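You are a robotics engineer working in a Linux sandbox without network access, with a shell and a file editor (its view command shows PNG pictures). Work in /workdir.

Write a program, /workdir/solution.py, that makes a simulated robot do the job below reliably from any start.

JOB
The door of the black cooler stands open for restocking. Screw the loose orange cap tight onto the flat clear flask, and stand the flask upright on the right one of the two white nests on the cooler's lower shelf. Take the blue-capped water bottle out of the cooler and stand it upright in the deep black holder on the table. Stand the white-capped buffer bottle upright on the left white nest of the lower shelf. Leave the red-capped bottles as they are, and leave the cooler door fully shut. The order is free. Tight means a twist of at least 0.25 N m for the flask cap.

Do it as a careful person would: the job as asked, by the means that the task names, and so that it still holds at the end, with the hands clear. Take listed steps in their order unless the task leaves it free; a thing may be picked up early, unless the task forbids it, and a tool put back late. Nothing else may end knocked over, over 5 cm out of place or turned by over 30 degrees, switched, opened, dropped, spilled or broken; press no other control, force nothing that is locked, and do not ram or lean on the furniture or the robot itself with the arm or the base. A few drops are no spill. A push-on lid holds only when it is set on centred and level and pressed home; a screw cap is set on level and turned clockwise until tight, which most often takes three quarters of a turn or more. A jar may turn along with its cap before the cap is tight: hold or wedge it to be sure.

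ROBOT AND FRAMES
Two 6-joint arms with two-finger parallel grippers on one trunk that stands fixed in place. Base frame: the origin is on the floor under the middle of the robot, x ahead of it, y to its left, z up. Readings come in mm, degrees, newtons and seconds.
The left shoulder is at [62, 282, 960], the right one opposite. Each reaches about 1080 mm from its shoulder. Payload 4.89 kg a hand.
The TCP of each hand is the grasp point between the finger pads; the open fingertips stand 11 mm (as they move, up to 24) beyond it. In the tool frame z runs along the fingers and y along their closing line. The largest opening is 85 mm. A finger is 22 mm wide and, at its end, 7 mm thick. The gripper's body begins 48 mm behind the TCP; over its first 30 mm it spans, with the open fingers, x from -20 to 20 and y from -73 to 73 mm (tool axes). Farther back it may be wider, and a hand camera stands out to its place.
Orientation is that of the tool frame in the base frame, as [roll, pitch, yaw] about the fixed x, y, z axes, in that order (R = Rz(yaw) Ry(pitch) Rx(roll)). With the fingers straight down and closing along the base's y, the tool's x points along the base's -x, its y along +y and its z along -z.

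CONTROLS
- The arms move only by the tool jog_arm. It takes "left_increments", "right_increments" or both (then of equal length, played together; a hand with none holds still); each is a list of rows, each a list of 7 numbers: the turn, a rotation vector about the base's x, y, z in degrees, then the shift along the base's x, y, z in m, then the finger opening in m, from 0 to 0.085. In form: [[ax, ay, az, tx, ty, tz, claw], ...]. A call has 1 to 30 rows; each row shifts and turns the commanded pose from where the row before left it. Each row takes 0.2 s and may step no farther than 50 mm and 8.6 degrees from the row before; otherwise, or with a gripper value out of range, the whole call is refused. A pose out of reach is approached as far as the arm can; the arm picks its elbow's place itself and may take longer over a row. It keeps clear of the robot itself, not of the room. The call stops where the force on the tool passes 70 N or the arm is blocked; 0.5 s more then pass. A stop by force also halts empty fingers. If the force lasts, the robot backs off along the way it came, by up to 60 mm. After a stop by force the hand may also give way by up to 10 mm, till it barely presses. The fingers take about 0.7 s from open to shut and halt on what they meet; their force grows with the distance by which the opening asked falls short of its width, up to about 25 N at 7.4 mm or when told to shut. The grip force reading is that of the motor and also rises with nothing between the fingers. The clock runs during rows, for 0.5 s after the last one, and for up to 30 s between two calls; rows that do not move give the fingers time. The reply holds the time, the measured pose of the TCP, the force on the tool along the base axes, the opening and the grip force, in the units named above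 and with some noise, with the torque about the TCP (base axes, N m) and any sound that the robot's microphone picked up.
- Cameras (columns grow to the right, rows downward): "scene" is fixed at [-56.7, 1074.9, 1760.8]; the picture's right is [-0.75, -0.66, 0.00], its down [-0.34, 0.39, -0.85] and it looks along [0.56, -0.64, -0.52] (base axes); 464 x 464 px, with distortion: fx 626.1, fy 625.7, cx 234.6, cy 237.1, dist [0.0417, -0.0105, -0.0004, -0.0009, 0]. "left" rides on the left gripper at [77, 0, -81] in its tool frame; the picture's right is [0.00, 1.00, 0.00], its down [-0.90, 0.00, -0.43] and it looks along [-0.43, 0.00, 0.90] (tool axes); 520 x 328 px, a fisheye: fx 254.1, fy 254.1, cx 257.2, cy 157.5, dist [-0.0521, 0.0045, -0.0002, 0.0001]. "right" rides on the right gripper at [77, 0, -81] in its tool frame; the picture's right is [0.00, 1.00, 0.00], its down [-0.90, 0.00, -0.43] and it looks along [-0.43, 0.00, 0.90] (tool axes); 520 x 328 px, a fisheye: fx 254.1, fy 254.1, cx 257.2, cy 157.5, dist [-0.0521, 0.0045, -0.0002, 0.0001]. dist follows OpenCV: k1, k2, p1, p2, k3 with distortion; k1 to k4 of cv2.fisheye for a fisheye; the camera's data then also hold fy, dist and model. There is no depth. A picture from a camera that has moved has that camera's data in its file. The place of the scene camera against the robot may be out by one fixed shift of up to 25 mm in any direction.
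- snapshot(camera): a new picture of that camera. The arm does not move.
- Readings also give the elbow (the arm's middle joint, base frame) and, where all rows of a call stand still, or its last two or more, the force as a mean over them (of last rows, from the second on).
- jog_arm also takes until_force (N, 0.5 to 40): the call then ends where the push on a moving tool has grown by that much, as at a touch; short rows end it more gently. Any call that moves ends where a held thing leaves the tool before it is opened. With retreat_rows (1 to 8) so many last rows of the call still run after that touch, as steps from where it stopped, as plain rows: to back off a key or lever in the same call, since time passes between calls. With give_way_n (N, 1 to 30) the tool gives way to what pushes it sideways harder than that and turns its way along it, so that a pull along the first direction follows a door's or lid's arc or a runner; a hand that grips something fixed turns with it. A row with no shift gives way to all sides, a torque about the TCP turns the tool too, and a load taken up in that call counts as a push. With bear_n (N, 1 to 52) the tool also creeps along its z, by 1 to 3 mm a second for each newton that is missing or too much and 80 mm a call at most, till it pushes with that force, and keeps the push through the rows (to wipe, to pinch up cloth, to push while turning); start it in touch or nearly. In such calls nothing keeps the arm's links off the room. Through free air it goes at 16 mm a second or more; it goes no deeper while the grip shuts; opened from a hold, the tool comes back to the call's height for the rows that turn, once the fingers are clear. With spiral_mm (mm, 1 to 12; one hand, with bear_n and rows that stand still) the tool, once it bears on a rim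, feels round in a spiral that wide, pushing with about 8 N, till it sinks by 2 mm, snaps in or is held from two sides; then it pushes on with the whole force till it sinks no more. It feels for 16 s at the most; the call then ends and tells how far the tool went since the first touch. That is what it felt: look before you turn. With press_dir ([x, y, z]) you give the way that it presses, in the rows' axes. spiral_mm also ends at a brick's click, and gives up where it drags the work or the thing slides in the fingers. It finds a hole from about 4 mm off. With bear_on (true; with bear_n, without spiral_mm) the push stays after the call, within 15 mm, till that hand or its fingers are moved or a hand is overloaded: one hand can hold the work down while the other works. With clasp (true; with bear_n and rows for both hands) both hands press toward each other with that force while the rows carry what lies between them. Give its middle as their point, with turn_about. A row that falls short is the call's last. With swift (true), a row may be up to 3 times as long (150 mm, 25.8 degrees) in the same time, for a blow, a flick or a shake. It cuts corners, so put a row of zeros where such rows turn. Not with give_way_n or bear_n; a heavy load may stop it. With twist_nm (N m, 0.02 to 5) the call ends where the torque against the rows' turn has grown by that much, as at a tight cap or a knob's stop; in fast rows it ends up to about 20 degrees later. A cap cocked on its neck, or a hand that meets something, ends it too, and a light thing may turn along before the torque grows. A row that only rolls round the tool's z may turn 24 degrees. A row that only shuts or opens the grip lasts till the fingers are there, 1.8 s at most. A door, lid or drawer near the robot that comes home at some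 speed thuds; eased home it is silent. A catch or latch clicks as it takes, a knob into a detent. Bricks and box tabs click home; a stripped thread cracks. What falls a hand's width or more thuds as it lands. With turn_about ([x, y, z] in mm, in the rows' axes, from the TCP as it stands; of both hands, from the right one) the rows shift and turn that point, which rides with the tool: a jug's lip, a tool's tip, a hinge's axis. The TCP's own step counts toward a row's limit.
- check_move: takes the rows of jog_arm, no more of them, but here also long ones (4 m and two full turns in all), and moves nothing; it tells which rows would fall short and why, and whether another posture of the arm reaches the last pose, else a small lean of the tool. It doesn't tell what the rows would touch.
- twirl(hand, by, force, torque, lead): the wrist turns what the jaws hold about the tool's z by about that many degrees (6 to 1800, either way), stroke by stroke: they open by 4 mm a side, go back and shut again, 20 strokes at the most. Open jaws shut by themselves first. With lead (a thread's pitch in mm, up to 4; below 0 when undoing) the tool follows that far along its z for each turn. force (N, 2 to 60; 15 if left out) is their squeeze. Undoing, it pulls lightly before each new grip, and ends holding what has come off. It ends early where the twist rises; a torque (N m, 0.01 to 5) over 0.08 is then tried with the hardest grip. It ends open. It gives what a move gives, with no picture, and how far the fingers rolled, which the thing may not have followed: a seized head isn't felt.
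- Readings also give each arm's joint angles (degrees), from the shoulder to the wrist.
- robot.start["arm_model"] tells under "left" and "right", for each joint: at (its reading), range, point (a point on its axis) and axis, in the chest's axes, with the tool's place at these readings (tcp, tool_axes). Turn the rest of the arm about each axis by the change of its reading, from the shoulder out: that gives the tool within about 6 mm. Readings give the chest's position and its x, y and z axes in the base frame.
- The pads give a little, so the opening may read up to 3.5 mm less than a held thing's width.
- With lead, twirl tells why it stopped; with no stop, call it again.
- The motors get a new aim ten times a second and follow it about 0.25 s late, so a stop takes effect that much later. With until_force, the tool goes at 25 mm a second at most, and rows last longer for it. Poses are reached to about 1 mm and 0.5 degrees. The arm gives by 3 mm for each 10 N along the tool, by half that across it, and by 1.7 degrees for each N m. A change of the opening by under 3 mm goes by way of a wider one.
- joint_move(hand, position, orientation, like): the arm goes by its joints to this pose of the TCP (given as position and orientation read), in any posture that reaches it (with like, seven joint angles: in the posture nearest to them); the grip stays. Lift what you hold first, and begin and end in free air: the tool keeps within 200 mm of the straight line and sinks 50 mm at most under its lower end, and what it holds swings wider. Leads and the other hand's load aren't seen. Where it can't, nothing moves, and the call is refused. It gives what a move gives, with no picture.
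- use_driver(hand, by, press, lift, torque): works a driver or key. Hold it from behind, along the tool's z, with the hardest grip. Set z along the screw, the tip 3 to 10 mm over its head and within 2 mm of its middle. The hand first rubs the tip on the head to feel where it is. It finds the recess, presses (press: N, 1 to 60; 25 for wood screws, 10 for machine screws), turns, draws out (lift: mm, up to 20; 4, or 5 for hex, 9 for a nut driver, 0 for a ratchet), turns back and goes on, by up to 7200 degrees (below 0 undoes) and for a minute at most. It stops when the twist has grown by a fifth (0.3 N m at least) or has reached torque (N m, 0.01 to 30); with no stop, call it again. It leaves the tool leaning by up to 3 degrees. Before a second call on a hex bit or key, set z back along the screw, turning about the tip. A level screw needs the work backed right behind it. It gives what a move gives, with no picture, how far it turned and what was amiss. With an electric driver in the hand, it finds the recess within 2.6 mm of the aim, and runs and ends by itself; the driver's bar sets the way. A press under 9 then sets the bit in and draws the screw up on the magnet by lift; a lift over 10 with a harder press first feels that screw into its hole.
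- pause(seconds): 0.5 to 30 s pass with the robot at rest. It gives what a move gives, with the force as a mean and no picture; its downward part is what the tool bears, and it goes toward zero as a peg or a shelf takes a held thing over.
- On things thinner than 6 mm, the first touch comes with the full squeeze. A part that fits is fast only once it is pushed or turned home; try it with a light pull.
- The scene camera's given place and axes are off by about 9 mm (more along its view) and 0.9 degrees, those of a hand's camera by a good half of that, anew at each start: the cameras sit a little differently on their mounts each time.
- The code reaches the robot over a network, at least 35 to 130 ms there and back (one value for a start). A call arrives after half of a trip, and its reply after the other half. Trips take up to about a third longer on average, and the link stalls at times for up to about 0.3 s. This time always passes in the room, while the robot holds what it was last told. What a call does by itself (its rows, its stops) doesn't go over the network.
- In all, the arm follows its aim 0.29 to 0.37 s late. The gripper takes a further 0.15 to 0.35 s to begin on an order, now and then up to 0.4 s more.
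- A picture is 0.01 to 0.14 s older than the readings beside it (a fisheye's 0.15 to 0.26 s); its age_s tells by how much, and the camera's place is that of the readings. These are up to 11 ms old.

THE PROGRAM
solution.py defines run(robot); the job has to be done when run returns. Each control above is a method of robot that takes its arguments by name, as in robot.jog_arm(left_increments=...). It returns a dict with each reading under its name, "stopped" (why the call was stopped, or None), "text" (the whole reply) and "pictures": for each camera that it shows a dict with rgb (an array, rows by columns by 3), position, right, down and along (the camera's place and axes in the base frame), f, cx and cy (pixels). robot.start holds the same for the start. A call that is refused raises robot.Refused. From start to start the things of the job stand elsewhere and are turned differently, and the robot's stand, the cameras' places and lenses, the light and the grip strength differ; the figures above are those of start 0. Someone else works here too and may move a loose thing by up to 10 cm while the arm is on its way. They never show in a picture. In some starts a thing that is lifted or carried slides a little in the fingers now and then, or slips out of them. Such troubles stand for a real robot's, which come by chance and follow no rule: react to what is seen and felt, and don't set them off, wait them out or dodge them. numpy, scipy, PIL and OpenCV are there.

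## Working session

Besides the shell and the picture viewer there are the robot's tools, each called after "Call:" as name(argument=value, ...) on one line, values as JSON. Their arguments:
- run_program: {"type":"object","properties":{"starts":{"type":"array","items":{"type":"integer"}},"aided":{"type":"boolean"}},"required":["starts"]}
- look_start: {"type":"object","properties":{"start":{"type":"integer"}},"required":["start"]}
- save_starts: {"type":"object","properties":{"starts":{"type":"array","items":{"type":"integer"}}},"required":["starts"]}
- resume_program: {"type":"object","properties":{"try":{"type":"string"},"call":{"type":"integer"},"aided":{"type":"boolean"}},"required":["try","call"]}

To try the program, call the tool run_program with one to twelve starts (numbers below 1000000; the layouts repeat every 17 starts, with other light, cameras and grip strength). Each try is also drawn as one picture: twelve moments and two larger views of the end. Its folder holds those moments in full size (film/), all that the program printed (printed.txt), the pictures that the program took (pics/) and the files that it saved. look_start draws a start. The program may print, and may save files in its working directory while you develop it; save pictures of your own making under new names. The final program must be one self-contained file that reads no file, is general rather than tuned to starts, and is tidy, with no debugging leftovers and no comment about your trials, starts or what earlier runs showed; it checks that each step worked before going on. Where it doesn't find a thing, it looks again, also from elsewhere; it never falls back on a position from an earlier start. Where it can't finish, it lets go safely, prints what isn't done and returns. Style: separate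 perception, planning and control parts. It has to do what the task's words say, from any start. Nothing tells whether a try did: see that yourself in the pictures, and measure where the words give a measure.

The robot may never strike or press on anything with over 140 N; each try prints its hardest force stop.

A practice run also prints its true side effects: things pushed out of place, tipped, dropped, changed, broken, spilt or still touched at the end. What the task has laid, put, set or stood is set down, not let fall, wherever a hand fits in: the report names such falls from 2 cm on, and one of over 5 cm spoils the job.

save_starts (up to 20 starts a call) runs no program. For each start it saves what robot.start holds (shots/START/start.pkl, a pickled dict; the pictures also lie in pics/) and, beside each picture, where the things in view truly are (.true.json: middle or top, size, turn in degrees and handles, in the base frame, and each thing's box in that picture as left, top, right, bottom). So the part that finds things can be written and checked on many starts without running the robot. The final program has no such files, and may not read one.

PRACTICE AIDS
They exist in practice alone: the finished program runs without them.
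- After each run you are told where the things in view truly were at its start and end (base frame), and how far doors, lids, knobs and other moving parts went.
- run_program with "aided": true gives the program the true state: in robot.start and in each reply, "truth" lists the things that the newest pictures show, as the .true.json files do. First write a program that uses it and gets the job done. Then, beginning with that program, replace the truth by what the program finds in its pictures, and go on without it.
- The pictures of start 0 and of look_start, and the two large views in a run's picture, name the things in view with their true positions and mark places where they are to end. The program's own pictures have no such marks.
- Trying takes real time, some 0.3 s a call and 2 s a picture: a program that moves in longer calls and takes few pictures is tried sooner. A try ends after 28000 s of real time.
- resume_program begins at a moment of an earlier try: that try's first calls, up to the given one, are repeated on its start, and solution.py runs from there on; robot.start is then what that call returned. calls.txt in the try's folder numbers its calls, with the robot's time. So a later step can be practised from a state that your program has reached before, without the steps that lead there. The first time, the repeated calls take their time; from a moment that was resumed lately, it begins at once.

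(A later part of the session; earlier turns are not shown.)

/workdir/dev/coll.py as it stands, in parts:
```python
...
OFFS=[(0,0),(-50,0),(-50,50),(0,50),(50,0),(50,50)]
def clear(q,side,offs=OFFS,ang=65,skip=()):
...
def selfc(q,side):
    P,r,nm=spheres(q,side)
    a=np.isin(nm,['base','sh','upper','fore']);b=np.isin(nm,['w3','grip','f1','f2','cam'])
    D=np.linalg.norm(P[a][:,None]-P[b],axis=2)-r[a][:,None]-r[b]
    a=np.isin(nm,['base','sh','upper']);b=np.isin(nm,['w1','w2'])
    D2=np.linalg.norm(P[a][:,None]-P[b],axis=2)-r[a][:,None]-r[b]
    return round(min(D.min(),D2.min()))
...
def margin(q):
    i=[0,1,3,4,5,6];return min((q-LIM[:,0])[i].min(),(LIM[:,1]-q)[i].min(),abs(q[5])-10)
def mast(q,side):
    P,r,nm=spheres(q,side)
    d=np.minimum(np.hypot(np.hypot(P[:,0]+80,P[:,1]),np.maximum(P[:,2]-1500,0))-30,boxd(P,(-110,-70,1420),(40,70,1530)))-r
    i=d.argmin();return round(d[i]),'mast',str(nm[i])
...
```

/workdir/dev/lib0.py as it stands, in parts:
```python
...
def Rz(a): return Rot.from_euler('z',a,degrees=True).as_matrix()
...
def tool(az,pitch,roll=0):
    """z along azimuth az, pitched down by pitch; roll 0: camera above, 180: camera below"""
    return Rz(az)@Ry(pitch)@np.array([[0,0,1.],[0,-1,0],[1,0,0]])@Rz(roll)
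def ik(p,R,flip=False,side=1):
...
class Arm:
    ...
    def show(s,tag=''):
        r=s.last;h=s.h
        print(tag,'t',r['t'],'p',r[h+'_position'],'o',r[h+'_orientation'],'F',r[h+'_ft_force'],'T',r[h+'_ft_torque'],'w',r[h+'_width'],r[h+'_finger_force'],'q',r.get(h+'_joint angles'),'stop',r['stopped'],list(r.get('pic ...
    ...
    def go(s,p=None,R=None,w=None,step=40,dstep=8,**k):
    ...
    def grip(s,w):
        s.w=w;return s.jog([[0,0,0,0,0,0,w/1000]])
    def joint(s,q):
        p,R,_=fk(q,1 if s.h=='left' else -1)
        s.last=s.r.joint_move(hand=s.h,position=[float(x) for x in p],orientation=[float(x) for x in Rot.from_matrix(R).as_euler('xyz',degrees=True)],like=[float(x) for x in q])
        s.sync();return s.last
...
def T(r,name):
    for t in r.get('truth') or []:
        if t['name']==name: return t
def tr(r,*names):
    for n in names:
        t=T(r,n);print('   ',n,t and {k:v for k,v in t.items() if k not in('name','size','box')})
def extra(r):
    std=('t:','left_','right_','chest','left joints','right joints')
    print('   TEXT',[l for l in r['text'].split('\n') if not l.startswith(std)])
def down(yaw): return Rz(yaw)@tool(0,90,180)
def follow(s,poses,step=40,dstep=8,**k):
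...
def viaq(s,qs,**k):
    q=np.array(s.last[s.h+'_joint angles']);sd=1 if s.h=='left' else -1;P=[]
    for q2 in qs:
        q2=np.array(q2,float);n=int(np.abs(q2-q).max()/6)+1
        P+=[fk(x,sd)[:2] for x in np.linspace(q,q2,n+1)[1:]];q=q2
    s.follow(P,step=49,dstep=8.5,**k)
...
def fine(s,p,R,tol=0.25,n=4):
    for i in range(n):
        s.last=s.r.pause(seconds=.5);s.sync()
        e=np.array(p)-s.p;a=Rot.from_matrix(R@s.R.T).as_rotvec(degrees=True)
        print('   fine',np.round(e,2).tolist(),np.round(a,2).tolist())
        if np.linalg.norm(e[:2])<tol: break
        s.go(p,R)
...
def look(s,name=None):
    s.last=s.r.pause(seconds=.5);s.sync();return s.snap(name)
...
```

```bash
cd /workdir/dev; cat > ex8.py <<'EOF'
SEEN={}
def note(a,tag=''):
    r=a.last;out=[]
    for t in r.get('truth') or []:
        n=t['name']
        if n=='cooler door': continue
        c=np.array(t.get('centre') or t.get('top'));rel=a.R.T@(c-a.p)
        if n in SEEN and np.abs(c-SEEN[n][0]).max()>2:
            if np.linalg.norm(rel)<110: 
                if np.abs(rel-SEEN[n][1]).max()>2.5 or t.get('tilt',0)>2: out.append(f'{n[:9]} rel {np.round(rel)} tilt {t.get("tilt")}')
            else: out.append(f'MOVED {n} {SEEN[n][0]}->{c} yaw {t["yaw"]} tilt {t.get("tilt")}')
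        SEEN[n]=(c,rel)
    st=r['stopped']
    if st and 'as much as was asked' in st: st=None
    if out or st or tag: print(tag,'t',r['t'],a.h[0],np.round(a.p),'w',r[a.h+'_width'],r[a.h+'_finger_force'],*out,st or '')
_jog=Arm.jog
def jog(s,rows,**k):
    _jog(s,rows,**k);note(s);return s.last
Arm.jog=jog
def C(d,n): return np.array(T(d,n).get('centre') or T(d,n).get('top'))
class Lost(Exception): pass
def run(robot):
    L=Arm(robot,'left');Rr=Arm(robot,'right')
    try: job(robot,L,Rr)
    except Lost:
        extra(L.last);L.look('lost');note(L,'lost')
def job(robot,L,Rr):
    S=robot.start;note(L)
    def held(tag):
        note(L,tag)
        if L.last['left_width']<15: raise Lost()
    L.go((480,300,1250),down(-60));d=L.look('s0');N=C(d,'lower left cooler nest');off=N-[800,0,1015]
    L.go(off+(640,470,1130),down(0));L.look('s1');note(L);L.go(off+(800,480,1080),down(0));d=L.look('s2');note(L)
    c=C(d,'flask cap');f=C(d,'culture flask')
    yaw=np.degrees(np.arctan2(*(f-c)[1::-1]))%180-90
    print('cap',c,'flask',f,'yaw',yaw)
    yaw=max(yaw,-90)-90 if 0 else (yaw+90+100)%180-100
    L.go((c[0],c[1],1020),down(yaw),w=50);L.go((c[0],c[1],900));d=L.look('cap');c2=C(d,'flask cap')
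    if np.abs(c2-c).max()>1: L.go((c[0],c[1],1020));c=c2;L.go((c[0],c[1],1020));L.go((c[0],c[1],900))
    L.go((c[0],c[1],827),step=15)
    L.grip(0);held('capgrip');L.go((c[0],c[1],880));held('');L.go((c[0],c[1],1010));held('')
    L.go((f[0],f[1],1010),down(30));held('');d=L.look();f=C(d,'culture flask');fy=T(d,'culture flask')['yaw'];u=Rz(fy)[:,0]
    cb=L.p[2]-T(d,'flask cap')['foot_top_z'][0];aim=f+(L.p-C(d,'flask cap'));aim[2]=956+cb+6
    for k in range(8):
        a=aim+u*0.7*((k+1)//2)*(-1)**k
        L.go(a,down(30));L.fine(a,down(30),n=2)
        if k==0: L.look('above')
        L.go((L.p[0],L.p[1],aim[2]-25),step=2,until_force=3);held('peck')
        if L.p[2]<aim[2]-13: break
        L.go(L.p+[0,0,4])
    L.jog([[0,0,-12,0,0,0,0]]*16,bear_n=8,twist_nm=0.2);held('turned')
    y0=(T(L.last,'culture flask')['yaw']+90)%180-90
    L.grip(45);L.go(L.p,down(y0),dstep=8);L.go((f[0],f[1],960));L.look('regrasp');L.grip(0);held('regrasp')
    L.go(L.p+[0,0,30]);held('')
    M=np.array([-340,180,1020.]);H=tool(80,0,180)
    Rr.go((300,-450,1230));Rr.viaq([[-10,-48,0,108,60,90,-10],[138,-48,0,108,60,90,0],[138,0,0,110,170,120,0]])
    Rr.w=75;Rr.viaq([ik(M-90*H[:,2],H,0,-1)])
    z=1115
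    for p,R in [((f[0],f[1],1160),L.R),((500,430,1160),down(0)),((270,290,1200),down(0))]: L.go(p,R);held('')
    L.viaq([[0,-44,0,114,70,90,0],[145,-44,0,114,70,90,0]]);held('')
    L.viaq([ik((M[0],M[1]+60,z+15),down(-100))]);L.go((M[0],M[1],z),down(-100));held('meet');L.look('meet');Rr.look('r1')
    Rr.go(M-4*H[:,2],H,step=20);Rr.grip(0);note(Rr,'rgrip')
    for i in range(4):
        L.jog([[0,0,-3,0,0,0,0]]*15,twist_nm=0.4)
        if L.last['stopped']: break
    r=robot.pause(seconds=1);print('tight',r['left_ft_torque'],r['right_ft_torque'],r['left_joint angles'][6],L.last['stopped'])
    L.go(None,Rz(3)@L.R);Rr.grip(75);Rr.go(M-90*H[:,2],H);Rr.viaq([[138,0,0,110,170,120,0]])
    dy=np.degrees(np.arctan2(-L.R[1,0],-L.R[0,0]))+100;dy=(dy+90)%180-90
    L.go((M[0],M[1]+60,z+15));L.viaq([[145,-44,0,114,70,90,0],[0,-44,0,114,70,90,0]]);held('')
    for p,R in [((270,290,1200),down(0)),((500,430,1160),down(0)),((f[0],f[1],1160),down(dy)),((f[0],f[1],985),down(dy))]: L.go(p,R);held('')
    L.go((f[0],f[1],945),step=3,until_force=3);held('fdown');L.grip(85);L.go((f[0],f[1],1100));d=L.look('fset');tr(d,'culture flask','flask cap')
    Rr.viaq([[138,-48,0,108,60,90,0],[-10,-48,0,108,60,90,-10]])
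    L.go((400,400,1250),down(0))
    for q in ([-30,-35,0,115,40,25,0],[-30,-35,0,115,15,-25,0],ik((480,330,1200),tool(0,25),1)):
        L.joint(q)
    def carry(name,R,h,dest,R2,via1,via2,lift,drop):
        ok=False
        for k in range(3):
            d=L.look();b=C(d,name) if T(d,name) else SEEN[name][0];foot=b[2]-(78 if 'flask' in name else 88);g=np.array([b[0],b[1],foot+h])-(12 if 'flask' in name else 2)*R[:,2]*[1,1,0]
            back=g-110*R[:,2]
            if k==0: L.follow(via1+[(back+[0,0,lift],R),(back,R)])
            else: L.go(back,R)
            d=L.look(name[:3]);note(L)
            if np.abs(C(d,name)-b).max()<=1: break
        L.go(g,R,step=20);L.grip(0);held('grip '+name)
        for i,(p,Rm) in enumerate([(g+[0,0,25],R),(g+[0,0,lift],R)]+via2):
            L.go(p,Rm,step=30);held('')
        d=L.look(name[:3]+'mid');D=C(d,dest) if T(d,dest) else SEEN[dest][0];D=D+[0,0,h]-(12 if 'flask' in name else 2)*R2[:,2]*[1,1,0]
        L.go(D+[0,0,drop]-(170 if 'nest' in dest else 0)*R2[:,2]*[1,1,0],R2,step=30);held('');L.go(D+[0,0,drop],R2,step=30);held('')
        d=L.look(name[:3]+'held');note(L)
        L.go(D+[0,0,20]);L.go(D-[0,0,15],step=3,until_force=3);held('down');L.grip(85);L.go(L.p-(170 if 'nest' in dest else 70)*R2[:,2]*[1,1,0],step=25);d=L.look(name[:3]+'set');tr(d,name,dest)
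        if 'nest' not in dest: L.go(L.p+[0,0,200])
    R=tool(-10,10);R0=tool(0,10)
    carry('culture flask',tool(0,15),85,'lower right cooler nest',tool(-15,15),[],[(off+[600,380,1130],tool(0,15)),(off+[570,100,1140],tool(-15,15))],200,30)
    w=SEEN['sterile water bottle'][0]
    L.go(off+[600,40,1130],R)
    carry('sterile water bottle',R,100,'deep plate holder seat',R0,[],[(off+[600,40,1140],R),(off+[570,150,1140],R),(off+[570,350,1140],R0)],25,90)
    carry('buffer bottle',tool(3,10),100,'lower left cooler nest',R,[],[(off+[570,450,1140],R0),(off+[570,150,1140],R)],220,30)
    L.follow([(off+[520,100,1200],R),((450,480,1200),R0)])
    def push(ang):
        u=np.array([-np.sin(np.radians(ang)),np.cos(np.radians(ang)),0]);n=np.array([-u[1],u[0],0])
        R=tool(10+ang*.3,20,180);return np.array([666,-341,1270])+off+548*u+2*n-24*R[:,2],R
    q=ik(*push(72),0,-1)
    Rr.w=0;Rr.viaq([[q[0],-48,0,108,60,90,0],q]);Rr.show()
    for a in ([70,68,66,63,60],[55,50,45,40,35],[30,25,20,15,10,8],[7,6,5]):
        Rr.follow([push(x) for x in a],step=15);print(a[-1],Rr.p-push(a[-1])[0],Rr.last['right_ft_force'],T(Rr.last,'cooler door') and T(Rr.last,'cooler door')['now']);extra(Rr.last)
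    Rr.follow([push(x) for x in (3,1,-1,-2)],step=3,until_force=12);print(Rr.p-push(0)[0],Rr.last['right_ft_force'],T(Rr.last,'cooler door') and T(Rr.last,'cooler door')['now']);extra(Rr.last)
    Rr.go(Rr.p-[100,0,0]);Rr.look('shut')
EOF
python3 - <<'EOF'
from coll import *
for o in OFFS:
  for a0 in (70,72,74):
    def push(ang):
        u=np.array([-np.sin(np.radians(ang)),np.cos(np.radians(ang)),0]);n=np.array([-u[1],u[0],0])
        R=tool(10+ang*.3,20,180);return np.array([666,-341,1270])+[*o,0]+548*u+2*n-24*R[:,2],R
    q=ik(*push(a0),0,-1)
    if q is None: print(o,a0,None);continue
    Q=np.vstack([np.linspace([-10,-48,0,108,60,90,-10],[q[0],-48,0,108,60,90,0],15),np.linspace([q[0],-48,0,108,60,90,0],q,25)])
    print(o,a0,np.round(q),min(clear(x,-1,[o]) for x in Q),min(selfc(x,-1) for x in Q),min(mast(x,-1) for x in Q),min(margin(x) for x in Q))
  Q=[ik(*push(a),0,-1) for a in range(70,-1,-5)]
  print('   ',[x is not None and (selfc(x,-1),round(margin(x))) for x in Q])
EOF
cd ..; cat dev/lib0.py dev/ex8.py > solution.py
```

```text
(0, 0) 70 [ 86. -48.   0. 133. 143. 140.  26.] (27, 'door', 'f2', (0, 0)) 43 (117, 'mast', 'grip') 30.027615020564014
(0, 0) 72 [ 87. -52.   0. 134. 139. 141.  27.] (45, 'door', 'f2', (0, 0)) 42 (126, 'mast', 'w2') 29.083568431742265
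(0, 0) 74 [ 89. -55.   0. 134. 135. 142.  28.] (64, 'door', 'f2', (0, 0)) 41 (126, 'mast', 'w2') 27.916686821693816
    [(43, 30), (45, 32), (47, 33), (48, 34), (49, 36), (50, 37), (51, 38), (53, 39), (53, 40), (54, 41), (55, 42), (56, 43), (57, 43), (58, 44), (59, 45)]
(-50, 0) 70 [105. -44.   0. 129. 123. 154.  49.] (27, 'door', 'f2', (-50, 0)) 25 (112, 'mast', 'grip') 15.640691643308486
(-50, 0) 72 [108. -46.   0. 128. 115. 156.  55.] (45, 'door', 'f2', (-50, 0)) 22 (127, 'mast', 'w2') 13.97817302171643
(-50, 0) 74 [112. -48.   0. 127. 105. 158.  62.] (62, 'door', 'grip', (-50, 0)) 20 (127, 'mast', 'w2') 12.361827107169375
    [(25, 16), (32, 20), (35, 23), (38, 25), (41, 28), (43, 30), (45, 31), (46, 33), (48, 35), (50, 36), (51, 37), (53, 39), (54, 40), (55, 41), (56, 42)]
(-50, 50) 70 [101. -36.   0. 128. 134. 152.  44.] (27, 'door', 'f2', (-50, 50)) 29 (70, 'mast', 'grip') 17.76609545843158
(-50, 50) 72 [104. -39.   0. 128. 129. 153.  47.] (45, 'door', 'f2', (-50, 50)) 27 (84, 'mast', 'grip') 16.51693187066283
(-50, 50) 74 [107. -41.   0. 128. 123. 155.  51.] (64, 'door', 'f2', (-50, 50)) 24 (100, 'mast', 'grip') 15.20014654488844
    [(29, 18), (33, 21), (36, 23), (38, 25), (40, 27), (42, 28), (43, 30), (45, 31), (46, 33), (47, 34), (49, 35), (50, 37), (51, 38), (53, 39), (54, 40)]
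(0, 50) 70 [ 87. -39.   0. 131. 149. 141.  27.] (27, 'door', 'f2', (0, 50)) 42 (86, 'mast', 'grip') 28.975930090318457
(0, 50) 72 [ 88. -42.   0. 132. 146. 142.  27.] (45, 'door', 'f2', (0, 50)) 41 (95, 'mast', 'grip') 28.376779820507323
(0, 50) 74 [ 90. -46.   0. 133. 143. 142.  28.] (64, 'door', 'f2', (0, 50)) 41 (106, 'mast', 'grip') 27.71178191062117
    [(42, 29), (43, 30), (45, 31), (46, 33), (47, 34), (48, 35), (49, 35), (50, 36), (51, 37), (52, 38), (53, 39), (54, 40), (55, 41), (56, 42), (56, 43)]
(50, 0) 70 [ 58. -55.   0. 135. 148. 116.  10.] (27, 'door', 'f2', (50, 0)) 66 (124, 'mast', 'w3') 28.51172838440266
(50, 0) 72 [ 51. -62.   0. 136. 143. 108.   7.] (44, 'door', 'f2', (50, 0)) 71 (126, 'mast', 'w2') 28.016118473145724
(50, 0) 74 None
    [(66, 29), (61, 31), (58, 34), (57, 38), (57, 43), (57, 44), (57, 44), (57, 44), (58, 44), (58, 45), (59, 45), (59, 46), (60, 47), (61, 47), (61, 48)]
(50, 50) 70 [ 70. -42.   0. 133. 156. 126.  15.] (27, 'door', 'f2', (50, 50)) 57 (95, 'mast', 'w3') 31.125640601815235
(50, 50) 72 [ 68. -46.   0. 134. 153. 124.  14.] (45, 'door', 'f2', (50, 50)) 59 (107, 'mast', 'w3') 30.0530326198581
(50, 50) 74 [ 66. -51.   0. 135. 150. 122.  13.] (63, 'door', 'f2', (50, 50)) 61 (119, 'mast', 'w3') 29.142769620891926
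    [(57, 31), (55, 34), (54, 38), (54, 40), (54, 40), (54, 41), (54, 41), (55, 41), (55, 42), (56, 42), (56, 43), (57, 44), (58, 44), (58, 45), (59, 39)]
```

Call:
run_program(starts=[1], aided=true)

```text
start 1: the program ran to its end; ended at 157 s after 85 calls; force stops 0; side effects: flask tipped; stock/cap is still touched; flask was dropped, not set down; picture: runs/011_start1/film.png
truly, at the start (base frame, mm): culture flask middle [874.0, 411.0, 878.0], turned -88.0 degrees; lower right cooler nest top [800.0, -135.0, 1015.0], turned -90.0 degrees; sterile water bottle middle [800.0, 0.0, 1103.0], turned -90.0 degrees; deep plate holder seat top [690.0, 346.0, 806.0], turned -90.0 degrees; buffer bottle middle [662.0, 561.0, 888.0], turned 44.0 degrees; lower left cooler nest top [800.0, 0.0, 1015.0], turned -90.0 degrees; cooler door middle [408.0, -206.0, 1289.0], turned to 65.0 degrees (shut 0.0, open 120.0)
truly, at the end (base frame, mm): culture flask middle [983.0, 440.0, 819.0], turned -148.0 degrees; lower right cooler nest top [800.0, -135.0, 1015.0], turned -90.0 degrees; sterile water bottle middle [800.0, 0.0, 1103.0], turned -90.0 degrees; deep plate holder seat top [690.0, 346.0, 806.0], turned -90.0 degrees; buffer bottle middle [682.0, 567.0, 892.0], turned 47.0 degrees; lower left cooler nest top [800.0, 0.0, 1015.0], turned -90.0 degrees; cooler door middle [408.0, -206.0, 1289.0], turned to 65.0 degrees (shut 0.0, open 120.0); flask cap middle [1022.0, 377.0, 819.0], turned -148.0 degrees; deep plate holder middle [690.0, 346.0, 821.0], turned -90.0 degrees; bottle cap middle [708.0, 566.0, 969.0], turned 47.0 degrees; medium bottle middle [900.0, 145.0, 1089.0], turned -86.0 degrees
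truly, parts that move: cooler door turns from 0 (shut) to 120 (open) degrees: 65 at the start, 65 to 65 on the way, 65 at the end
 -2. 62.] tilt 44 flask cap rel [-3. -0.  8.] tilt 44 
 t 114.9 l [ 861.  412. 1159.] w 28.4 25.7 culture f rel [48. -2. 62.] tilt 43 flask cap rel [-3. -0.  7.] tilt 44 MOVED bottle cap [662. 561. 969.]->[ 800.    0. 1184.] yaw -90.0 tilt 0 
 t 114.9 l [ 861.  412. 1159.] w 28.4 25.7 MOVED bottle cap [ 800.    0. 1184.]->[662. 561. 969.] yaw 44.0 tilt 0 MOVED bottle cap [662. 561. 969.]->[ 800.    0. 1184.] yaw -90.0 tilt 0 
 t 116.7 l [875. 411. 985.] w 28.4 25.6 culture f rel [49. -2. 62.] tilt 44 flask cap rel [-3. -0.  8.] tilt 44 MOVED bottle cap [ 800.    0. 1184.]->[662. 561. 969.] yaw 44.0 tilt 0 
 t 120.2 l [874. 411. 945.] w 28.4 26.1 culture f rel [49. -1. 61.] tilt 44 flask cap rel [-3.  0.  7.] tilt 44 
fdown t 120.2 l [874. 411. 945.] w 28.4 26.1 
 t 121.9 l [874. 411. 945.] w 85.5 0.0 MOVED culture flask [828. 426. 884.]->[895. 480. 819.] yaw -124.0 tilt 90 MOVED flask cap [877. 410. 938.]->[957. 438. 819.] yaw -124.0 tilt 90 
 t 123.5 l [ 872.  411. 1100.] w 85.5 0.1 MOVED bottle cap [662. 561. 969.]->[ 800.    0. 1184.] yaw -90.0 tilt 0 
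    culture flask {'centre': [895.0, 480.0, 819.0], 'yaw': -124.0, 'tilt': 90, 'foot_top_z': [799.0, 839.0]}
    flask cap {'centre': [957.0, 438.0, 819.0], 'yaw': -124.0, 'tilt': 90, 'foot_top_z': [802.0, 836.0]}
 t 131.7 r [ -31. -262. 1199.] w 75.1 0.1 MOVED bottle cap [ 800.    0. 1184.]->[662. 561. 969.] yaw 44.0 tilt 0 MOVED bottle cap [662. 561. 969.]->[ 800.    0. 1184.] yaw -90.0 tilt 0 
 t 135.2 r [ 205. -309. 1200.] w 75.1 0.1 MOVED bottle cap [ 800.    0. 1184.]->[662. 561. 969.] yaw 44.0 tilt 0 MOVED bottle cap [662. 561. 969.]->[ 800.    0. 1184.] yaw -90.0 tilt 0 
 t 138.8 l [ 401.  400. 1250.] w 85.5 0.0 MOVED bottle cap [ 800.    0. 1184.]->[662. 561. 969.] yaw 44.0 tilt 0 
 t 149.8 l [777. 479. 854.] w 85.5 0.1 MOVED buffer bottle [662. 561. 888.]->[652. 568. 888.] yaw 45.0 tilt 0 MOVED bottle cap [662. 561. 969.]->[652. 568. 969.] yaw 45.0 tilt 0 
 t 153.0 l [882. 480. 828.] w 85.5 0.0 culture f rel [ 5. 26. 49.] tilt 90 MOVED buffer bottle [652. 568. 888.]->[682. 567. 892.] yaw 47.0 tilt 18 MOVED flask cap [957. 438. 819.]->[975. 393. 819.] yaw -144.0 tilt 90 MOVED bottle cap [652. 568. 969.]->[707. 565. 969.] yaw 47.0 tilt 18 
 t 155.6 l [883. 480. 828.] w 0.1 20.9 culture f rel [19. 40. 99.] tilt 90 MOVED flask cap [975. 393. 819.]->[1022.  377.  819.] yaw -148.0 tilt 90 
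grip culture flask t 155.6 l [883. 480. 828.] w 0.1 20.9 
   TEXT []
lost t 156.7 l [883. 480. 828.] w 0.1 20.9
```

```bash
cd /workdir; cat runs/011_start1/printed.txt | cut -c1-230
```

```text
 t 2.3 l [ 480.  300. 1250.] w 85.5 0.0 MOVED bottle cap [662. 561. 969.]->[ 800.    0. 1184.] yaw -90.0 tilt 0 
 t 5.8 l [ 640.  470. 1130.] w 85.5 0.0 MOVED bottle cap [ 800.    0. 1184.]->[662. 561. 969.] yaw 44.0 tilt 0 MOVED bottle cap [662. 561. 969.]->[ 900.  145. 1170.] yaw -86.0 tilt 0 
 t 7.0 l [ 641.  470. 1130.] w 85.5 0.2 MOVED bottle cap [ 900.  145. 1170.]->[662. 561. 969.] yaw 44.0 tilt 0 MOVED bottle cap [662. 561. 969.]->[ 900.  145. 1170.] yaw -86.0 tilt 0 
 t 8.9 l [ 800.  479. 1080.] w 85.5 0.1 MOVED bottle cap [ 900.  145. 1170.]->[662. 561. 969.] yaw 44.0 tilt 0 MOVED bottle cap [662. 561. 969.]->[ 900.  145. 1170.] yaw -86.0 tilt 0 
 t 10.0 l [ 800.  479. 1080.] w 85.5 0.0 MOVED bottle cap [ 900.  145. 1170.]->[662. 561. 969.] yaw 44.0 tilt 0 MOVED bottle cap [662. 561. 969.]->[ 900.  145. 1170.] yaw -86.0 tilt 0 
cap [850. 500. 808.] flask [874. 411. 878.] yaw 15.091572678594872
 t 12.9 l [ 851.  500. 1020.] w 50.5 0.1 MOVED bottle cap [ 900.  145. 1170.]->[662. 561. 969.] yaw 44.0 tilt 0 MOVED bottle cap [662. 561. 969.]->[ 900.  145. 1170.] yaw -86.0 tilt 0 
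 t 14.4 l [850. 500. 900.] w 50.5 0.1 MOVED bottle cap [ 900.  145. 1170.]->[662. 561. 969.] yaw 44.0 tilt 0 
capgrip t 18.9 l [849. 501. 827.] w 28.4 26.1 
 t 21.6 l [ 851.  499. 1010.] w 28.4 25.4 MOVED bottle cap [662. 561. 969.]->[ 900.  145. 1170.] yaw -86.0 tilt 0 
 t 21.6 l [ 851.  499. 1010.] w 28.4 25.4 MOVED bottle cap [ 900.  145. 1170.]->[662. 561. 969.] yaw 44.0 tilt 0 MOVED bottle cap [662. 561. 969.]->[ 900.  145. 1170.] yaw -86.0 tilt 0 
 t 25.3 l [ 873.  411. 1010.] w 28.4 25.5 MOVED bottle cap [ 900.  145. 1170.]->[662. 561. 969.] yaw 44.0 tilt 0 MOVED bottle cap [662. 561. 969.]->[ 900.  145. 1170.] yaw -86.0 tilt 0 
 t 25.3 l [ 873.  411. 1010.] w 28.4 25.5 MOVED bottle cap [ 900.  145. 1170.]->[662. 561. 969.] yaw 44.0 tilt 0 MOVED bottle cap [662. 561. 969.]->[ 900.  145. 1170.] yaw -86.0 tilt 0 
 t 27.6 l [874. 410. 989.] w 28.4 25.7 MOVED bottle cap [ 900.  145. 1170.]->[662. 561. 969.] yaw 44.0 tilt 0 MOVED bottle cap [662. 561. 969.]->[ 900.  145. 1170.] yaw -86.0 tilt 0 
   fine [-0.8, -0.3, 0.3] [-0.09, -0.05, 0.1]
 t 29.7 l [873. 410. 989.] w 28.4 25.6 MOVED bottle cap [ 900.  145. 1170.]->[662. 561. 969.] yaw 44.0 tilt 0 MOVED bottle cap [662. 561. 969.]->[ 900.  145. 1170.] yaw -86.0 tilt 0 
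   fine [0.0, 0.3, 0.4] [-0.09, -0.05, 0.1]
 t 31.8 l [872. 410. 990.] w 28.4 25.6 MOVED bottle cap [ 900.  145. 1170.]->[662. 561. 969.] yaw 44.0 tilt 0 MOVED bottle cap [662. 561. 969.]->[ 900.  145. 1170.] yaw -86.0 tilt 0 
 t 35.8 l [872. 411. 972.] w 28.4 25.8 MOVED bottle cap [ 900.  145. 1170.]->[662. 561. 969.] yaw 44.0 tilt 0 MOVED bottle cap [662. 561. 969.]->[ 900.  145. 1170.] yaw -86.0 tilt 0 
peck t 35.8 l [872. 411. 972.] w 28.4 25.8 MOVED bottle cap [ 900.  145. 1170.]->[662. 561. 969.] yaw 44.0 tilt 0 MOVED bottle cap [662. 561. 969.]->[ 900.  145. 1170.] yaw -86.0 tilt 0 
 t 40.0 l [873. 410. 971.] w 28.4 26.0 MOVED bottle cap [ 900.  145. 1170.]->[662. 561. 969.] yaw 44.0 tilt 0 MOVED bottle cap [662. 561. 969.]->[ 900.  145. 1170.] yaw -86.0 tilt 0 
turned t 40.0 l [873. 410. 971.] w 28.4 26.0 MOVED bottle cap [ 900.  145. 1170.]->[662. 561. 969.] yaw 44.0 tilt 0 MOVED bottle cap [662. 561. 969.]->[ 900.  145. 1170.] yaw -86.0 tilt 0 
 t 41.8 l [873. 410. 971.] w 44.9 0.0 MOVED bottle cap [ 900.  145. 1170.]->[662. 561. 969.] yaw 44.0 tilt 0 MOVED bottle cap [662. 561. 969.]->[ 900.  145. 1170.] yaw -86.0 tilt 0 
 t 42.7 l [872. 409. 968.] w 44.9 0.1 MOVED bottle cap [ 900.  145. 1170.]->[662. 561. 969.] yaw 44.0 tilt 0 MOVED bottle cap [662. 561. 969.]->[ 900.  145. 1170.] yaw -86.0 tilt 0 
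 t 43.7 l [874. 411. 960.] w 44.9 0.2 MOVED bottle cap [ 900.  145. 1170.]->[662. 561. 969.] yaw 44.0 tilt 0 MOVED bottle cap [662. 561. 969.]->[ 900.  145. 1170.] yaw -86.0 tilt 0 
 t 46.8 l [874. 411. 960.] w 28.4 26.0 MOVED bottle cap [ 900.  145. 1170.]->[662. 561. 969.] yaw 44.0 tilt 0 MOVED bottle cap [662. 561. 969.]->[ 900.  145. 1170.] yaw -86.0 tilt 0 
regrasp t 46.8 l [874. 411. 960.] w 28.4 26.0 MOVED bottle cap [ 900.  145. 1170.]->[662. 561. 969.] yaw 44.0 tilt 0 MOVED bottle cap [662. 561. 969.]->[ 900.  145. 1170.] yaw -86.0 tilt 0 
 t 47.9 l [874. 411. 990.] w 28.4 25.4 MOVED bottle cap [ 900.  145. 1170.]->[662. 561. 969.] yaw 44.0 tilt 0 MOVED bottle cap [662. 561. 969.]->[ 900.  145. 1170.] yaw -86.0 tilt 0 
 t 47.9 l [874. 411. 990.] w 28.4 25.4 MOVED bottle cap [ 900.  145. 1170.]->[662. 561. 969.] yaw 44.0 tilt 0 MOVED bottle cap [662. 561. 969.]->[ 900.  145. 1170.] yaw -86.0 tilt 0 
 t 49.6 r [ 300. -451. 1230.] w 85.1 0.1 MOVED bottle cap [ 900.  145. 1170.]->[662. 561. 969.] yaw 44.0 tilt 0 MOVED bottle cap [662. 561. 969.]->[ 900.  145. 1170.] yaw -86.0 tilt 0 
 t 56.4 r [-123. -417. 1199.] w 85.1 0.1 MOVED bottle cap [ 900.  145. 1170.]->[662. 561. 969.] yaw 44.0 tilt 0 MOVED bottle cap [662. 561. 969.]->[ 900.  145. 1170.] yaw -86.0 tilt 0 
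 t 61.1 r [-395.  -28. 1233.] w 85.1 0.0 MOVED bottle cap [ 900.  145. 1170.]->[662. 561. 969.] yaw 44.0 tilt 0 MOVED bottle cap [662. 561. 969.]->[ 900.  145. 1170.] yaw -86.0 tilt 0 
 t 64.2 r [-356.   92. 1020.] w 74.8 0.1 MOVED bottle cap [ 900.  145. 1170.]->[662. 561. 969.] yaw 44.0 tilt 0 MOVED bottle cap [662. 561. 969.]->[ 900.  145. 1170.] yaw -86.0 tilt 0 
 t 66.0 l [ 873.  412. 1136.] w 28.4 25.4 culture f rel [-3.  1. 81.] tilt 0 flask cap rel [-3.  0.  7.] tilt 0 MOVED bottle cap [ 900.  145. 1170.]->[662. 561. 969.] yaw 44.0 tilt 0 MOVED bottle cap [662. 561. 969.]->[ 800.    0.
 t 66.0 l [ 873.  412. 1136.] w 28.4 25.4 MOVED bottle cap [ 800.    0. 1184.]->[ 900.  145. 1170.] yaw -86.0 tilt 0 MOVED bottle cap [ 900.  145. 1170.]->[662. 561. 969.] yaw 44.0 tilt 0 MOVED bottle cap [662. 561. 969.]->[ 800. 
 t 70.8 l [ 501.  431. 1158.] w 28.4 25.7 MOVED bottle cap [ 800.    0. 1184.]->[662. 561. 969.] yaw 44.0 tilt 0 
meet t 82.6 l [-339.  180. 1116.] w 28.4 26.0 
 t 86.9 r [-340.  175. 1021.] w 76.8 3.5 culture f rel [-15.   1.  18.] tilt 12 
 t 88.7 r [-338.  176. 1018.] w 0.0 20.9 culture f rel [-39.   8.  53.] tilt 44 flask cap rel [-93.   4.   1.] tilt 44 stopped in row 1 (right hand): the held thing left the tool; the commanded pose is now the measured one
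rgrip t 88.7 r [-338.  176. 1018.] w 0.0 20.9 stopped in row 1 (right hand): the held thing left the tool; the commanded pose is now the measured one
 t 91.2 l [-340.  181. 1119.] w 28.4 25.4 culture f rel [49. -2. 61.] tilt 45 stopped in row 10 (right hand): the held thing left the tool; the commanded pose is now the measured one
tight [0.03, 0.01, -0.01] [-0.02, -0.02, 0.02] 9.1 stopped in row 10 (right hand): the held thing left the tool; the commanded pose is now the measured one
 t 101.2 l [-340.  239. 1130.] w 28.4 25.5 culture f rel [48. -1. 61.] tilt 44 flask cap rel [-3. -0.  8.] tilt 44 
 t 107.9 l [ 218.  271. 1159.] w 28.4 25.8 culture f rel [48. -2. 62.] tilt 44 flask cap rel [-3.  0.  8.] tilt 44 
 t 108.8 l [ 232.  288. 1158.] w 28.4 25.6 culture f rel [49. -2. 61.] tilt 44 flask cap rel [-3. -1.  8.] tilt 44 
 t 110.0 l [ 271.  289. 1200.] w 28.4 26.0 culture f rel [49. -2. 61.] tilt 44 flask cap rel [-3.  0.  7.] tilt 44 
 t 112.1 l [ 500.  430. 1160.] w 28.4 25.4 culture f rel [48. -2. 62.] tilt 44 flask cap rel [-3. -0.  8.] tilt 44 
 t 114.9 l [ 861.  412. 1159.] w 28.4 25.7 culture f rel [48. -2. 62.] tilt 43 flask cap rel [-3. -0.  7.] tilt 44 MOVED bottle cap [662. 561. 969.]->[ 800.    0. 1184.] yaw -90.0 tilt 0 
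 t 114.9 l [ 861.  412. 1159.] w 28.4 25.7 MOVED bottle cap [ 800.    0. 1184.]->[662. 561. 969.] yaw 44.0 tilt 0 MOVED bottle cap [662. 561. 969.]->[ 800.    0. 1184.] yaw -90.0 tilt 0 
 t 116.7 l [875. 411. 985.] w 28.4 25.6 culture f rel [49. -2. 62.] tilt 44 flask cap rel [-3. -0.  8.] tilt 44 MOVED bottle cap [ 800.    0. 1184.]->[662. 561. 969.] yaw 44.0 tilt 0 
 t 120.2 l [874. 411. 945.] w 28.4 26.1 culture f rel [49. -1. 61.] tilt 44 flask cap rel [-3.  0.  7.] tilt 44 
fdown t 120.2 l [874. 411. 945.] w 28.4 26.1 
 t 121.9 l [874. 411. 945.] w 85.5 0.0 MOVED culture flask [828. 426. 884.]->[895. 480. 819.] yaw -124.0 tilt 90 MOVED flask cap [877. 410. 938.]->[957. 438. 819.] yaw -124.0 tilt 90 
 t 123.5 l [ 872.  411. 1100.] w 85.5 0.1 MOVED bottle cap [662. 561. 969.]->[ 800.    0. 1184.] yaw -90.0 tilt 0 
    culture flask {'centre': [895.0, 480.0, 819.0], 'yaw': -124.0, 'tilt': 90, 'foot_top_z': [799.0, 839.0]}
    flask cap {'centre': [957.0, 438.0, 819.0], 'yaw': -124.0, 'tilt': 90, 'foot_top_z': [802.0, 836.0]}
 t 131.7 r [ -31. -262. 1199.] w 75.1 0.1 MOVED bottle cap [ 800.    0. 1184.]->[662. 561. 969.] yaw 44.0 tilt 0 MOVED bottle cap [662. 561. 969.]->[ 800.    0. 1184.] yaw -90.0 tilt 0 
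 t 135.2 r [ 205. -309. 1200.] w 75.1 0.1 MOVED bottle cap [ 800.    0. 1184.]->[662. 561. 969.] yaw 44.0 tilt 0 MOVED bottle cap [662. 561. 969.]->[ 800.    0. 1184.] yaw -90.0 tilt 0 
 t 138.8 l [ 401.  400. 1250.] w 85.5 0.0 MOVED bottle cap [ 800.    0. 1184.]->[662. 561. 969.] yaw 44.0 tilt 0 
 t 149.8 l [777. 479. 854.] w 85.5 0.1 MOVED buffer bottle [662. 561. 888.]->[652. 568. 888.] yaw 45.0 tilt 0 MOVED bottle cap [662. 561. 969.]->[652. 568. 969.] yaw 45.0 tilt 0 
 t 153.0 l [882. 480. 828.] w 85.5 0.0 culture f rel [ 5. 26. 49.] tilt 90 MOVED buffer bottle [652. 568. 888.]->[682. 567. 892.] yaw 47.0 tilt 18 MOVED flask cap [957. 438. 819.]->[975. 393. 819.] yaw -144.0 tilt 90 MOVED bottle 
 t 155.6 l [883. 480. 828.] w 0.1 20.9 culture f rel [19. 40. 99.] tilt 90 MOVED flask cap [975. 393. 819.]->[1022.  377.  819.] yaw -148.0 tilt 90 
grip culture flask t 155.6 l [883. 480. 828.] w 0.1 20.9 
   TEXT []
lost t 156.7 l [883. 480. 828.] w 0.1 20.9 
```

```bash
cd /workdir/dev; python3 - <<'EOF'
s=open('ex8.py').read()
s=s.replace("if n=='cooler door': continue","if n in('cooler door','bottle cap','deep plate holder'): continue")
s=s.replace("L.grip(45);L.go(L.p,down(y0),dstep=8);","L.grip(45);L.viaq([ik(L.p,down(y0))]);")
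s=s.replace("    yaw=max(yaw,-90)-90 if 0 else (yaw+90+100)%180-100\n","    yaw=(yaw+90+90)%180-90\n    yaw=float(np.clip(yaw,-90,90))\n")
open('ex8.py','w').write(s)
EOF
cd ..; cat dev/lib0.py dev/ex8.py > solution.py
```

```text
(no output)
```

Call:
run_program(starts=[1,2], aided=true)

```text
start 1: the program ran to its end; ended at 106 s after 85 calls; force stops 0; side effects: flask is still touched; picture: runs/012_start1/film.png
truly, at the start (base frame, mm): culture flask middle [874.0, 411.0, 878.0], turned -88.0 degrees; lower right cooler nest top [800.0, -135.0, 1015.0], turned -90.0 degrees; sterile water bottle middle [800.0, 0.0, 1103.0], turned -90.0 degrees; deep plate holder seat top [690.0, 346.0, 806.0], turned -90.0 degrees; buffer bottle middle [662.0, 561.0, 888.0], turned 44.0 degrees; lower left cooler nest top [800.0, 0.0, 1015.0], turned -90.0 degrees; cooler door middle [408.0, -206.0, 1289.0], turned to 65.0 degrees (shut 0.0, open 120.0)
truly, at the end (base frame, mm): culture flask middle [878.0, 412.0, 878.0], turned -152.0 degrees; lower right cooler nest top [800.0, -135.0, 1015.0], turned -90.0 degrees; sterile water bottle middle [800.0, 0.0, 1103.0], turned -90.0 degrees; deep plate holder seat top [690.0, 346.0, 806.0], turned -90.0 degrees; buffer bottle middle [662.0, 561.0, 888.0], turned 44.0 degrees; lower left cooler nest top [800.0, 0.0, 1015.0], turned -90.0 degrees; cooler door middle [408.0, -206.0, 1289.0], turned to 65.0 degrees (shut 0.0, open 120.0); flask cap middle [921.0, 379.0, 808.0], turned -162.0 degrees; deep plate holder middle [690.0, 346.0, 821.0], turned -90.0 degrees; bottle cap middle [662.0, 561.0, 969.0], turned 44.0 degrees; medium bottle middle [900.0, 145.0, 1089.0], turned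 -86.0 degrees; bottle cap middle [900.0, 145.0, 1170.0], turned -86.0 degrees
truly, parts that move: cooler door turns from 0 (shut) to 120 (open) degrees: 65 at the start, 65 to 65 on the way, 65 at the end
cap [850. 500. 808.] flask [874. 411. 878.] yaw 15.091572678594872
capgrip t 19.4 l [850. 500. 826.] w 28.5 25.9 
   fine [0.0, 0.0, 0.0] [-0.27, 0.07, -0.3]
peck t 32.2 l [874. 412. 982.] w 28.5 25.8 
   fine [-0.22, 0.4, 0.2] [0.06, -0.31, 0.2]
   fine [-0.12, 0.4, 0.2] [0.11, 0.41, 0.2]
peck t 39.9 l [875. 412. 981.] w 28.5 25.4 
   fine [0.22, -0.4, -0.2] [-0.27, 0.07, 0.2]
   fine [0.02, -0.4, 0.6] [0.01, -0.22, -0.3]
peck t 48.0 l [874. 410. 982.] w 28.5 26.1 
   fine [0.25, -0.1, 0.3] [0.06, -0.31, 0.2]
   fine [0.35, -0.0, 0.3] [-0.27, 0.07, -0.3]
peck t 55.7 l [875. 413. 981.] w 28.5 26.5 
   fine [-0.35, 0.4, -0.1] [-0.27, 0.07, 0.2]
   fine [-0.45, 0.5, -0.1] [-0.27, 0.07, -0.3]
peck t 63.4 l [874. 410. 981.] w 28.5 26.3 
   fine [0.43, -0.0, 0.9] [0.01, -0.22, -0.3]
   fine [0.33, -0.2, -0.1] [0.01, -0.22, 0.2]
peck t 71.1 l [874. 413. 982.] w 28.5 26.1 
   fine [0.97, 0.6, 0.2] [0.4, 0.11, 0.2]
   fine [-0.83, 0.7, 0.0] [0.01, -0.22, 0.2]
peck t 79.1 l [875. 410. 981.] w 28.5 26.1 
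   fine [0.3, -0.2, 0.2] [0.01, -0.22, 0.2]
   fine [0.0, 0.6, -0.3] [0.07, 0.27, -0.2]
peck t 86.9 l [874. 414. 982.] w 28.5 25.5 
 t 91.7 l [874. 415. 982.] w 28.5 25.9 culture f rel [ -0. -15. 104.] tilt 1 
turned t 91.7 l [874. 415. 982.] w 28.5 25.9 
 t 93.5 l [874. 415. 982.] w 45.0 0.1 MOVED flask cap [875. 415. 964.]->[922. 378. 809.] yaw -160.0 tilt 2 
 t 105.1 l [874. 410. 961.] w 11.1 25.8 culture f rel [-4. -1. 83.] tilt 1 
regrasp t 105.1 l [874. 410. 961.] w 11.1 25.8 
   TEXT []
lost t 106.3 l [874. 410. 961.] w 11.1 25.6

start 2: the program ran to its end; ended at 289 s after 189 calls; force stops 0; side effects: none; picture: runs/012_start2/film.png
truly, at the start (base frame, mm): culture flask middle [883.0, 433.0, 878.0], turned -3.0 degrees; lower right cooler nest top [800.0, -135.0, 1015.0], turned -90.0 degrees; sterile water bottle middle [800.0, 0.0, 1103.0], turned -90.0 degrees; deep plate holder seat top [690.0, 357.0, 806.0], turned -90.0 degrees; buffer bottle middle [739.0, 611.0, 888.0], turned 4.0 degrees; lower left cooler nest top [800.0, 0.0, 1015.0], turned -90.0 degrees; cooler door middle [408.0, -206.0, 1289.0], turned to 65.0 degrees (shut 0.0, open 120.0)
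truly, at the end (base frame, mm): culture flask middle [798.0, -134.0, 1093.0], turned -15.0 degrees; lower right cooler nest top [800.0, -135.0, 1015.0], turned -90.0 degrees; sterile water bottle middle [691.0, 358.0, 894.0], turned -79.0 degrees; buffer bottle middle [802.0, 0.0, 1103.0], turned -8.0 degrees; lower left cooler nest top [800.0, 0.0, 1015.0], turned -90.0 degrees; cooler door middle [482.0, -115.0, 1289.0], turned to 41.7 degrees (shut 0.0, open 120.0); bottle cap middle [691.0, 358.0, 975.0], turned -79.0 degrees
truly, parts that move: cooler door turns from 0 (shut) to 120 (open) degrees: 65 at the start, 41.7 to 65 on the way, 41.7 at the end
.0, 'tilt': 0, 'foot_top_z': [806.0, 982.0]}
    deep plate holder seat {'top': [690.0, 357.0, 806.0], 'yaw': -90.0}
grip buffer bottle t 242.2 l [737. 612. 901.] w 73.3 31.0 
 t 250.2 l [ 570.  151. 1139.] w 73.3 31.0 MOVED medium bottle [ 900.  145. 1089.]->[ 900.  145. 1409.] yaw -95.0 tilt 0 
 t 256.7 l [ 798.    1. 1135.] w 73.3 30.7 MOVED medium bottle [ 900.  145. 1409.]->[ 900.  145. 1089.] yaw -86.0 tilt 0 MOVED medium bottle [ 900.  145. 1089.]->[ 900.  145. 1409.] yaw -95.0 tilt 0 
 t 259.0 l [ 800.    0. 1116.] w 73.3 31.3 MOVED medium bottle [ 900.  145. 1409.]->[ 900.  145. 1089.] yaw -86.0 tilt 0 MOVED medium bottle [ 900.  145. 1089.]->[ 900.  145. 1409.] yaw -95.0 tilt 0 
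down t 259.0 l [ 800.    0. 1116.] w 73.3 31.3 MOVED medium bottle [ 900.  145. 1409.]->[ 900.  145. 1089.] yaw -86.0 tilt 0 MOVED medium bottle [ 900.  145. 1089.]->[ 900.  145. 1409.] yaw -95.0 tilt 0 
 t 260.3 l [ 798.   -0. 1116.] w 85.2 0.1 MOVED medium bottle [ 900.  145. 1409.]->[ 900.  145. 1089.] yaw -86.0 tilt 0 MOVED medium bottle [ 900.  145. 1089.]->[ 900.  145. 1409.] yaw -95.0 tilt 0 
 t 262.3 l [ 633.   30. 1116.] w 85.2 0.0 MOVED medium bottle [ 900.  145. 1409.]->[ 900.  145. 1089.] yaw -86.0 tilt 0 MOVED medium bottle [ 900.  145. 1089.]->[ 900.  145. 1409.] yaw -95.0 tilt 0 
    buffer bottle {'centre': [802.0, 0.0, 1103.0], 'yaw': -8.0, 'tilt': 0, 'foot_top_z': [1015.0, 1191.0]}
    lower left cooler nest {'top': [800.0, 0.0, 1015.0], 'yaw': -90.0}
 t 274.4 p [124.9, -186.9, 1277.0] o [-179.9, 69.7, -148.2] F [0.1, 0.2, 0.4] T [0.0, 0.0, 0.03] w 0.0 25.3 q [87.2, -52.1, 0.0, 133.9, 138.7, 140.7, 26.7] stop None []
60 [-0.8 -0.1 -0.2] [-0.5, -0.2, -0.4] 58.7
   TEXT []
35 [-55.4 -47.    0.2] [-0.1, 0.3, -0.5] 41.7
   TEXT ['right hand out of reach, approached as far as the arm can: row 15 (row 15: the arm would meet the other arm; short by 12.0 mm and 0.0 degrees)']
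8 [-292.3 -144.6    0.3] [0.3, -0.3, 0.0] 41.7
   TEXT ['right hand out of reach, approached as far as the arm can: row 1 (row 1: the arm would meet the other arm; short by 13.0 mm and 0.0 degrees)']
5 [-320.7 -148.3    0.3] [-0.1, 0.6, 0.6] 41.7
   TEXT ['right hand out of reach, approached as far as the arm can: row 1 (row 1: the arm would meet the other arm; short by 15.0 mm and 0.0 degrees)']
[-368.4 -151.2    0.3] [0.6, -0.3, 0.0] 41.7
   TEXT ['right hand out of reach, approached as far as the arm can: row 2 (row 2: the arm would meet the other arm; short by 3.0 mm and 0.0 degrees)']
```

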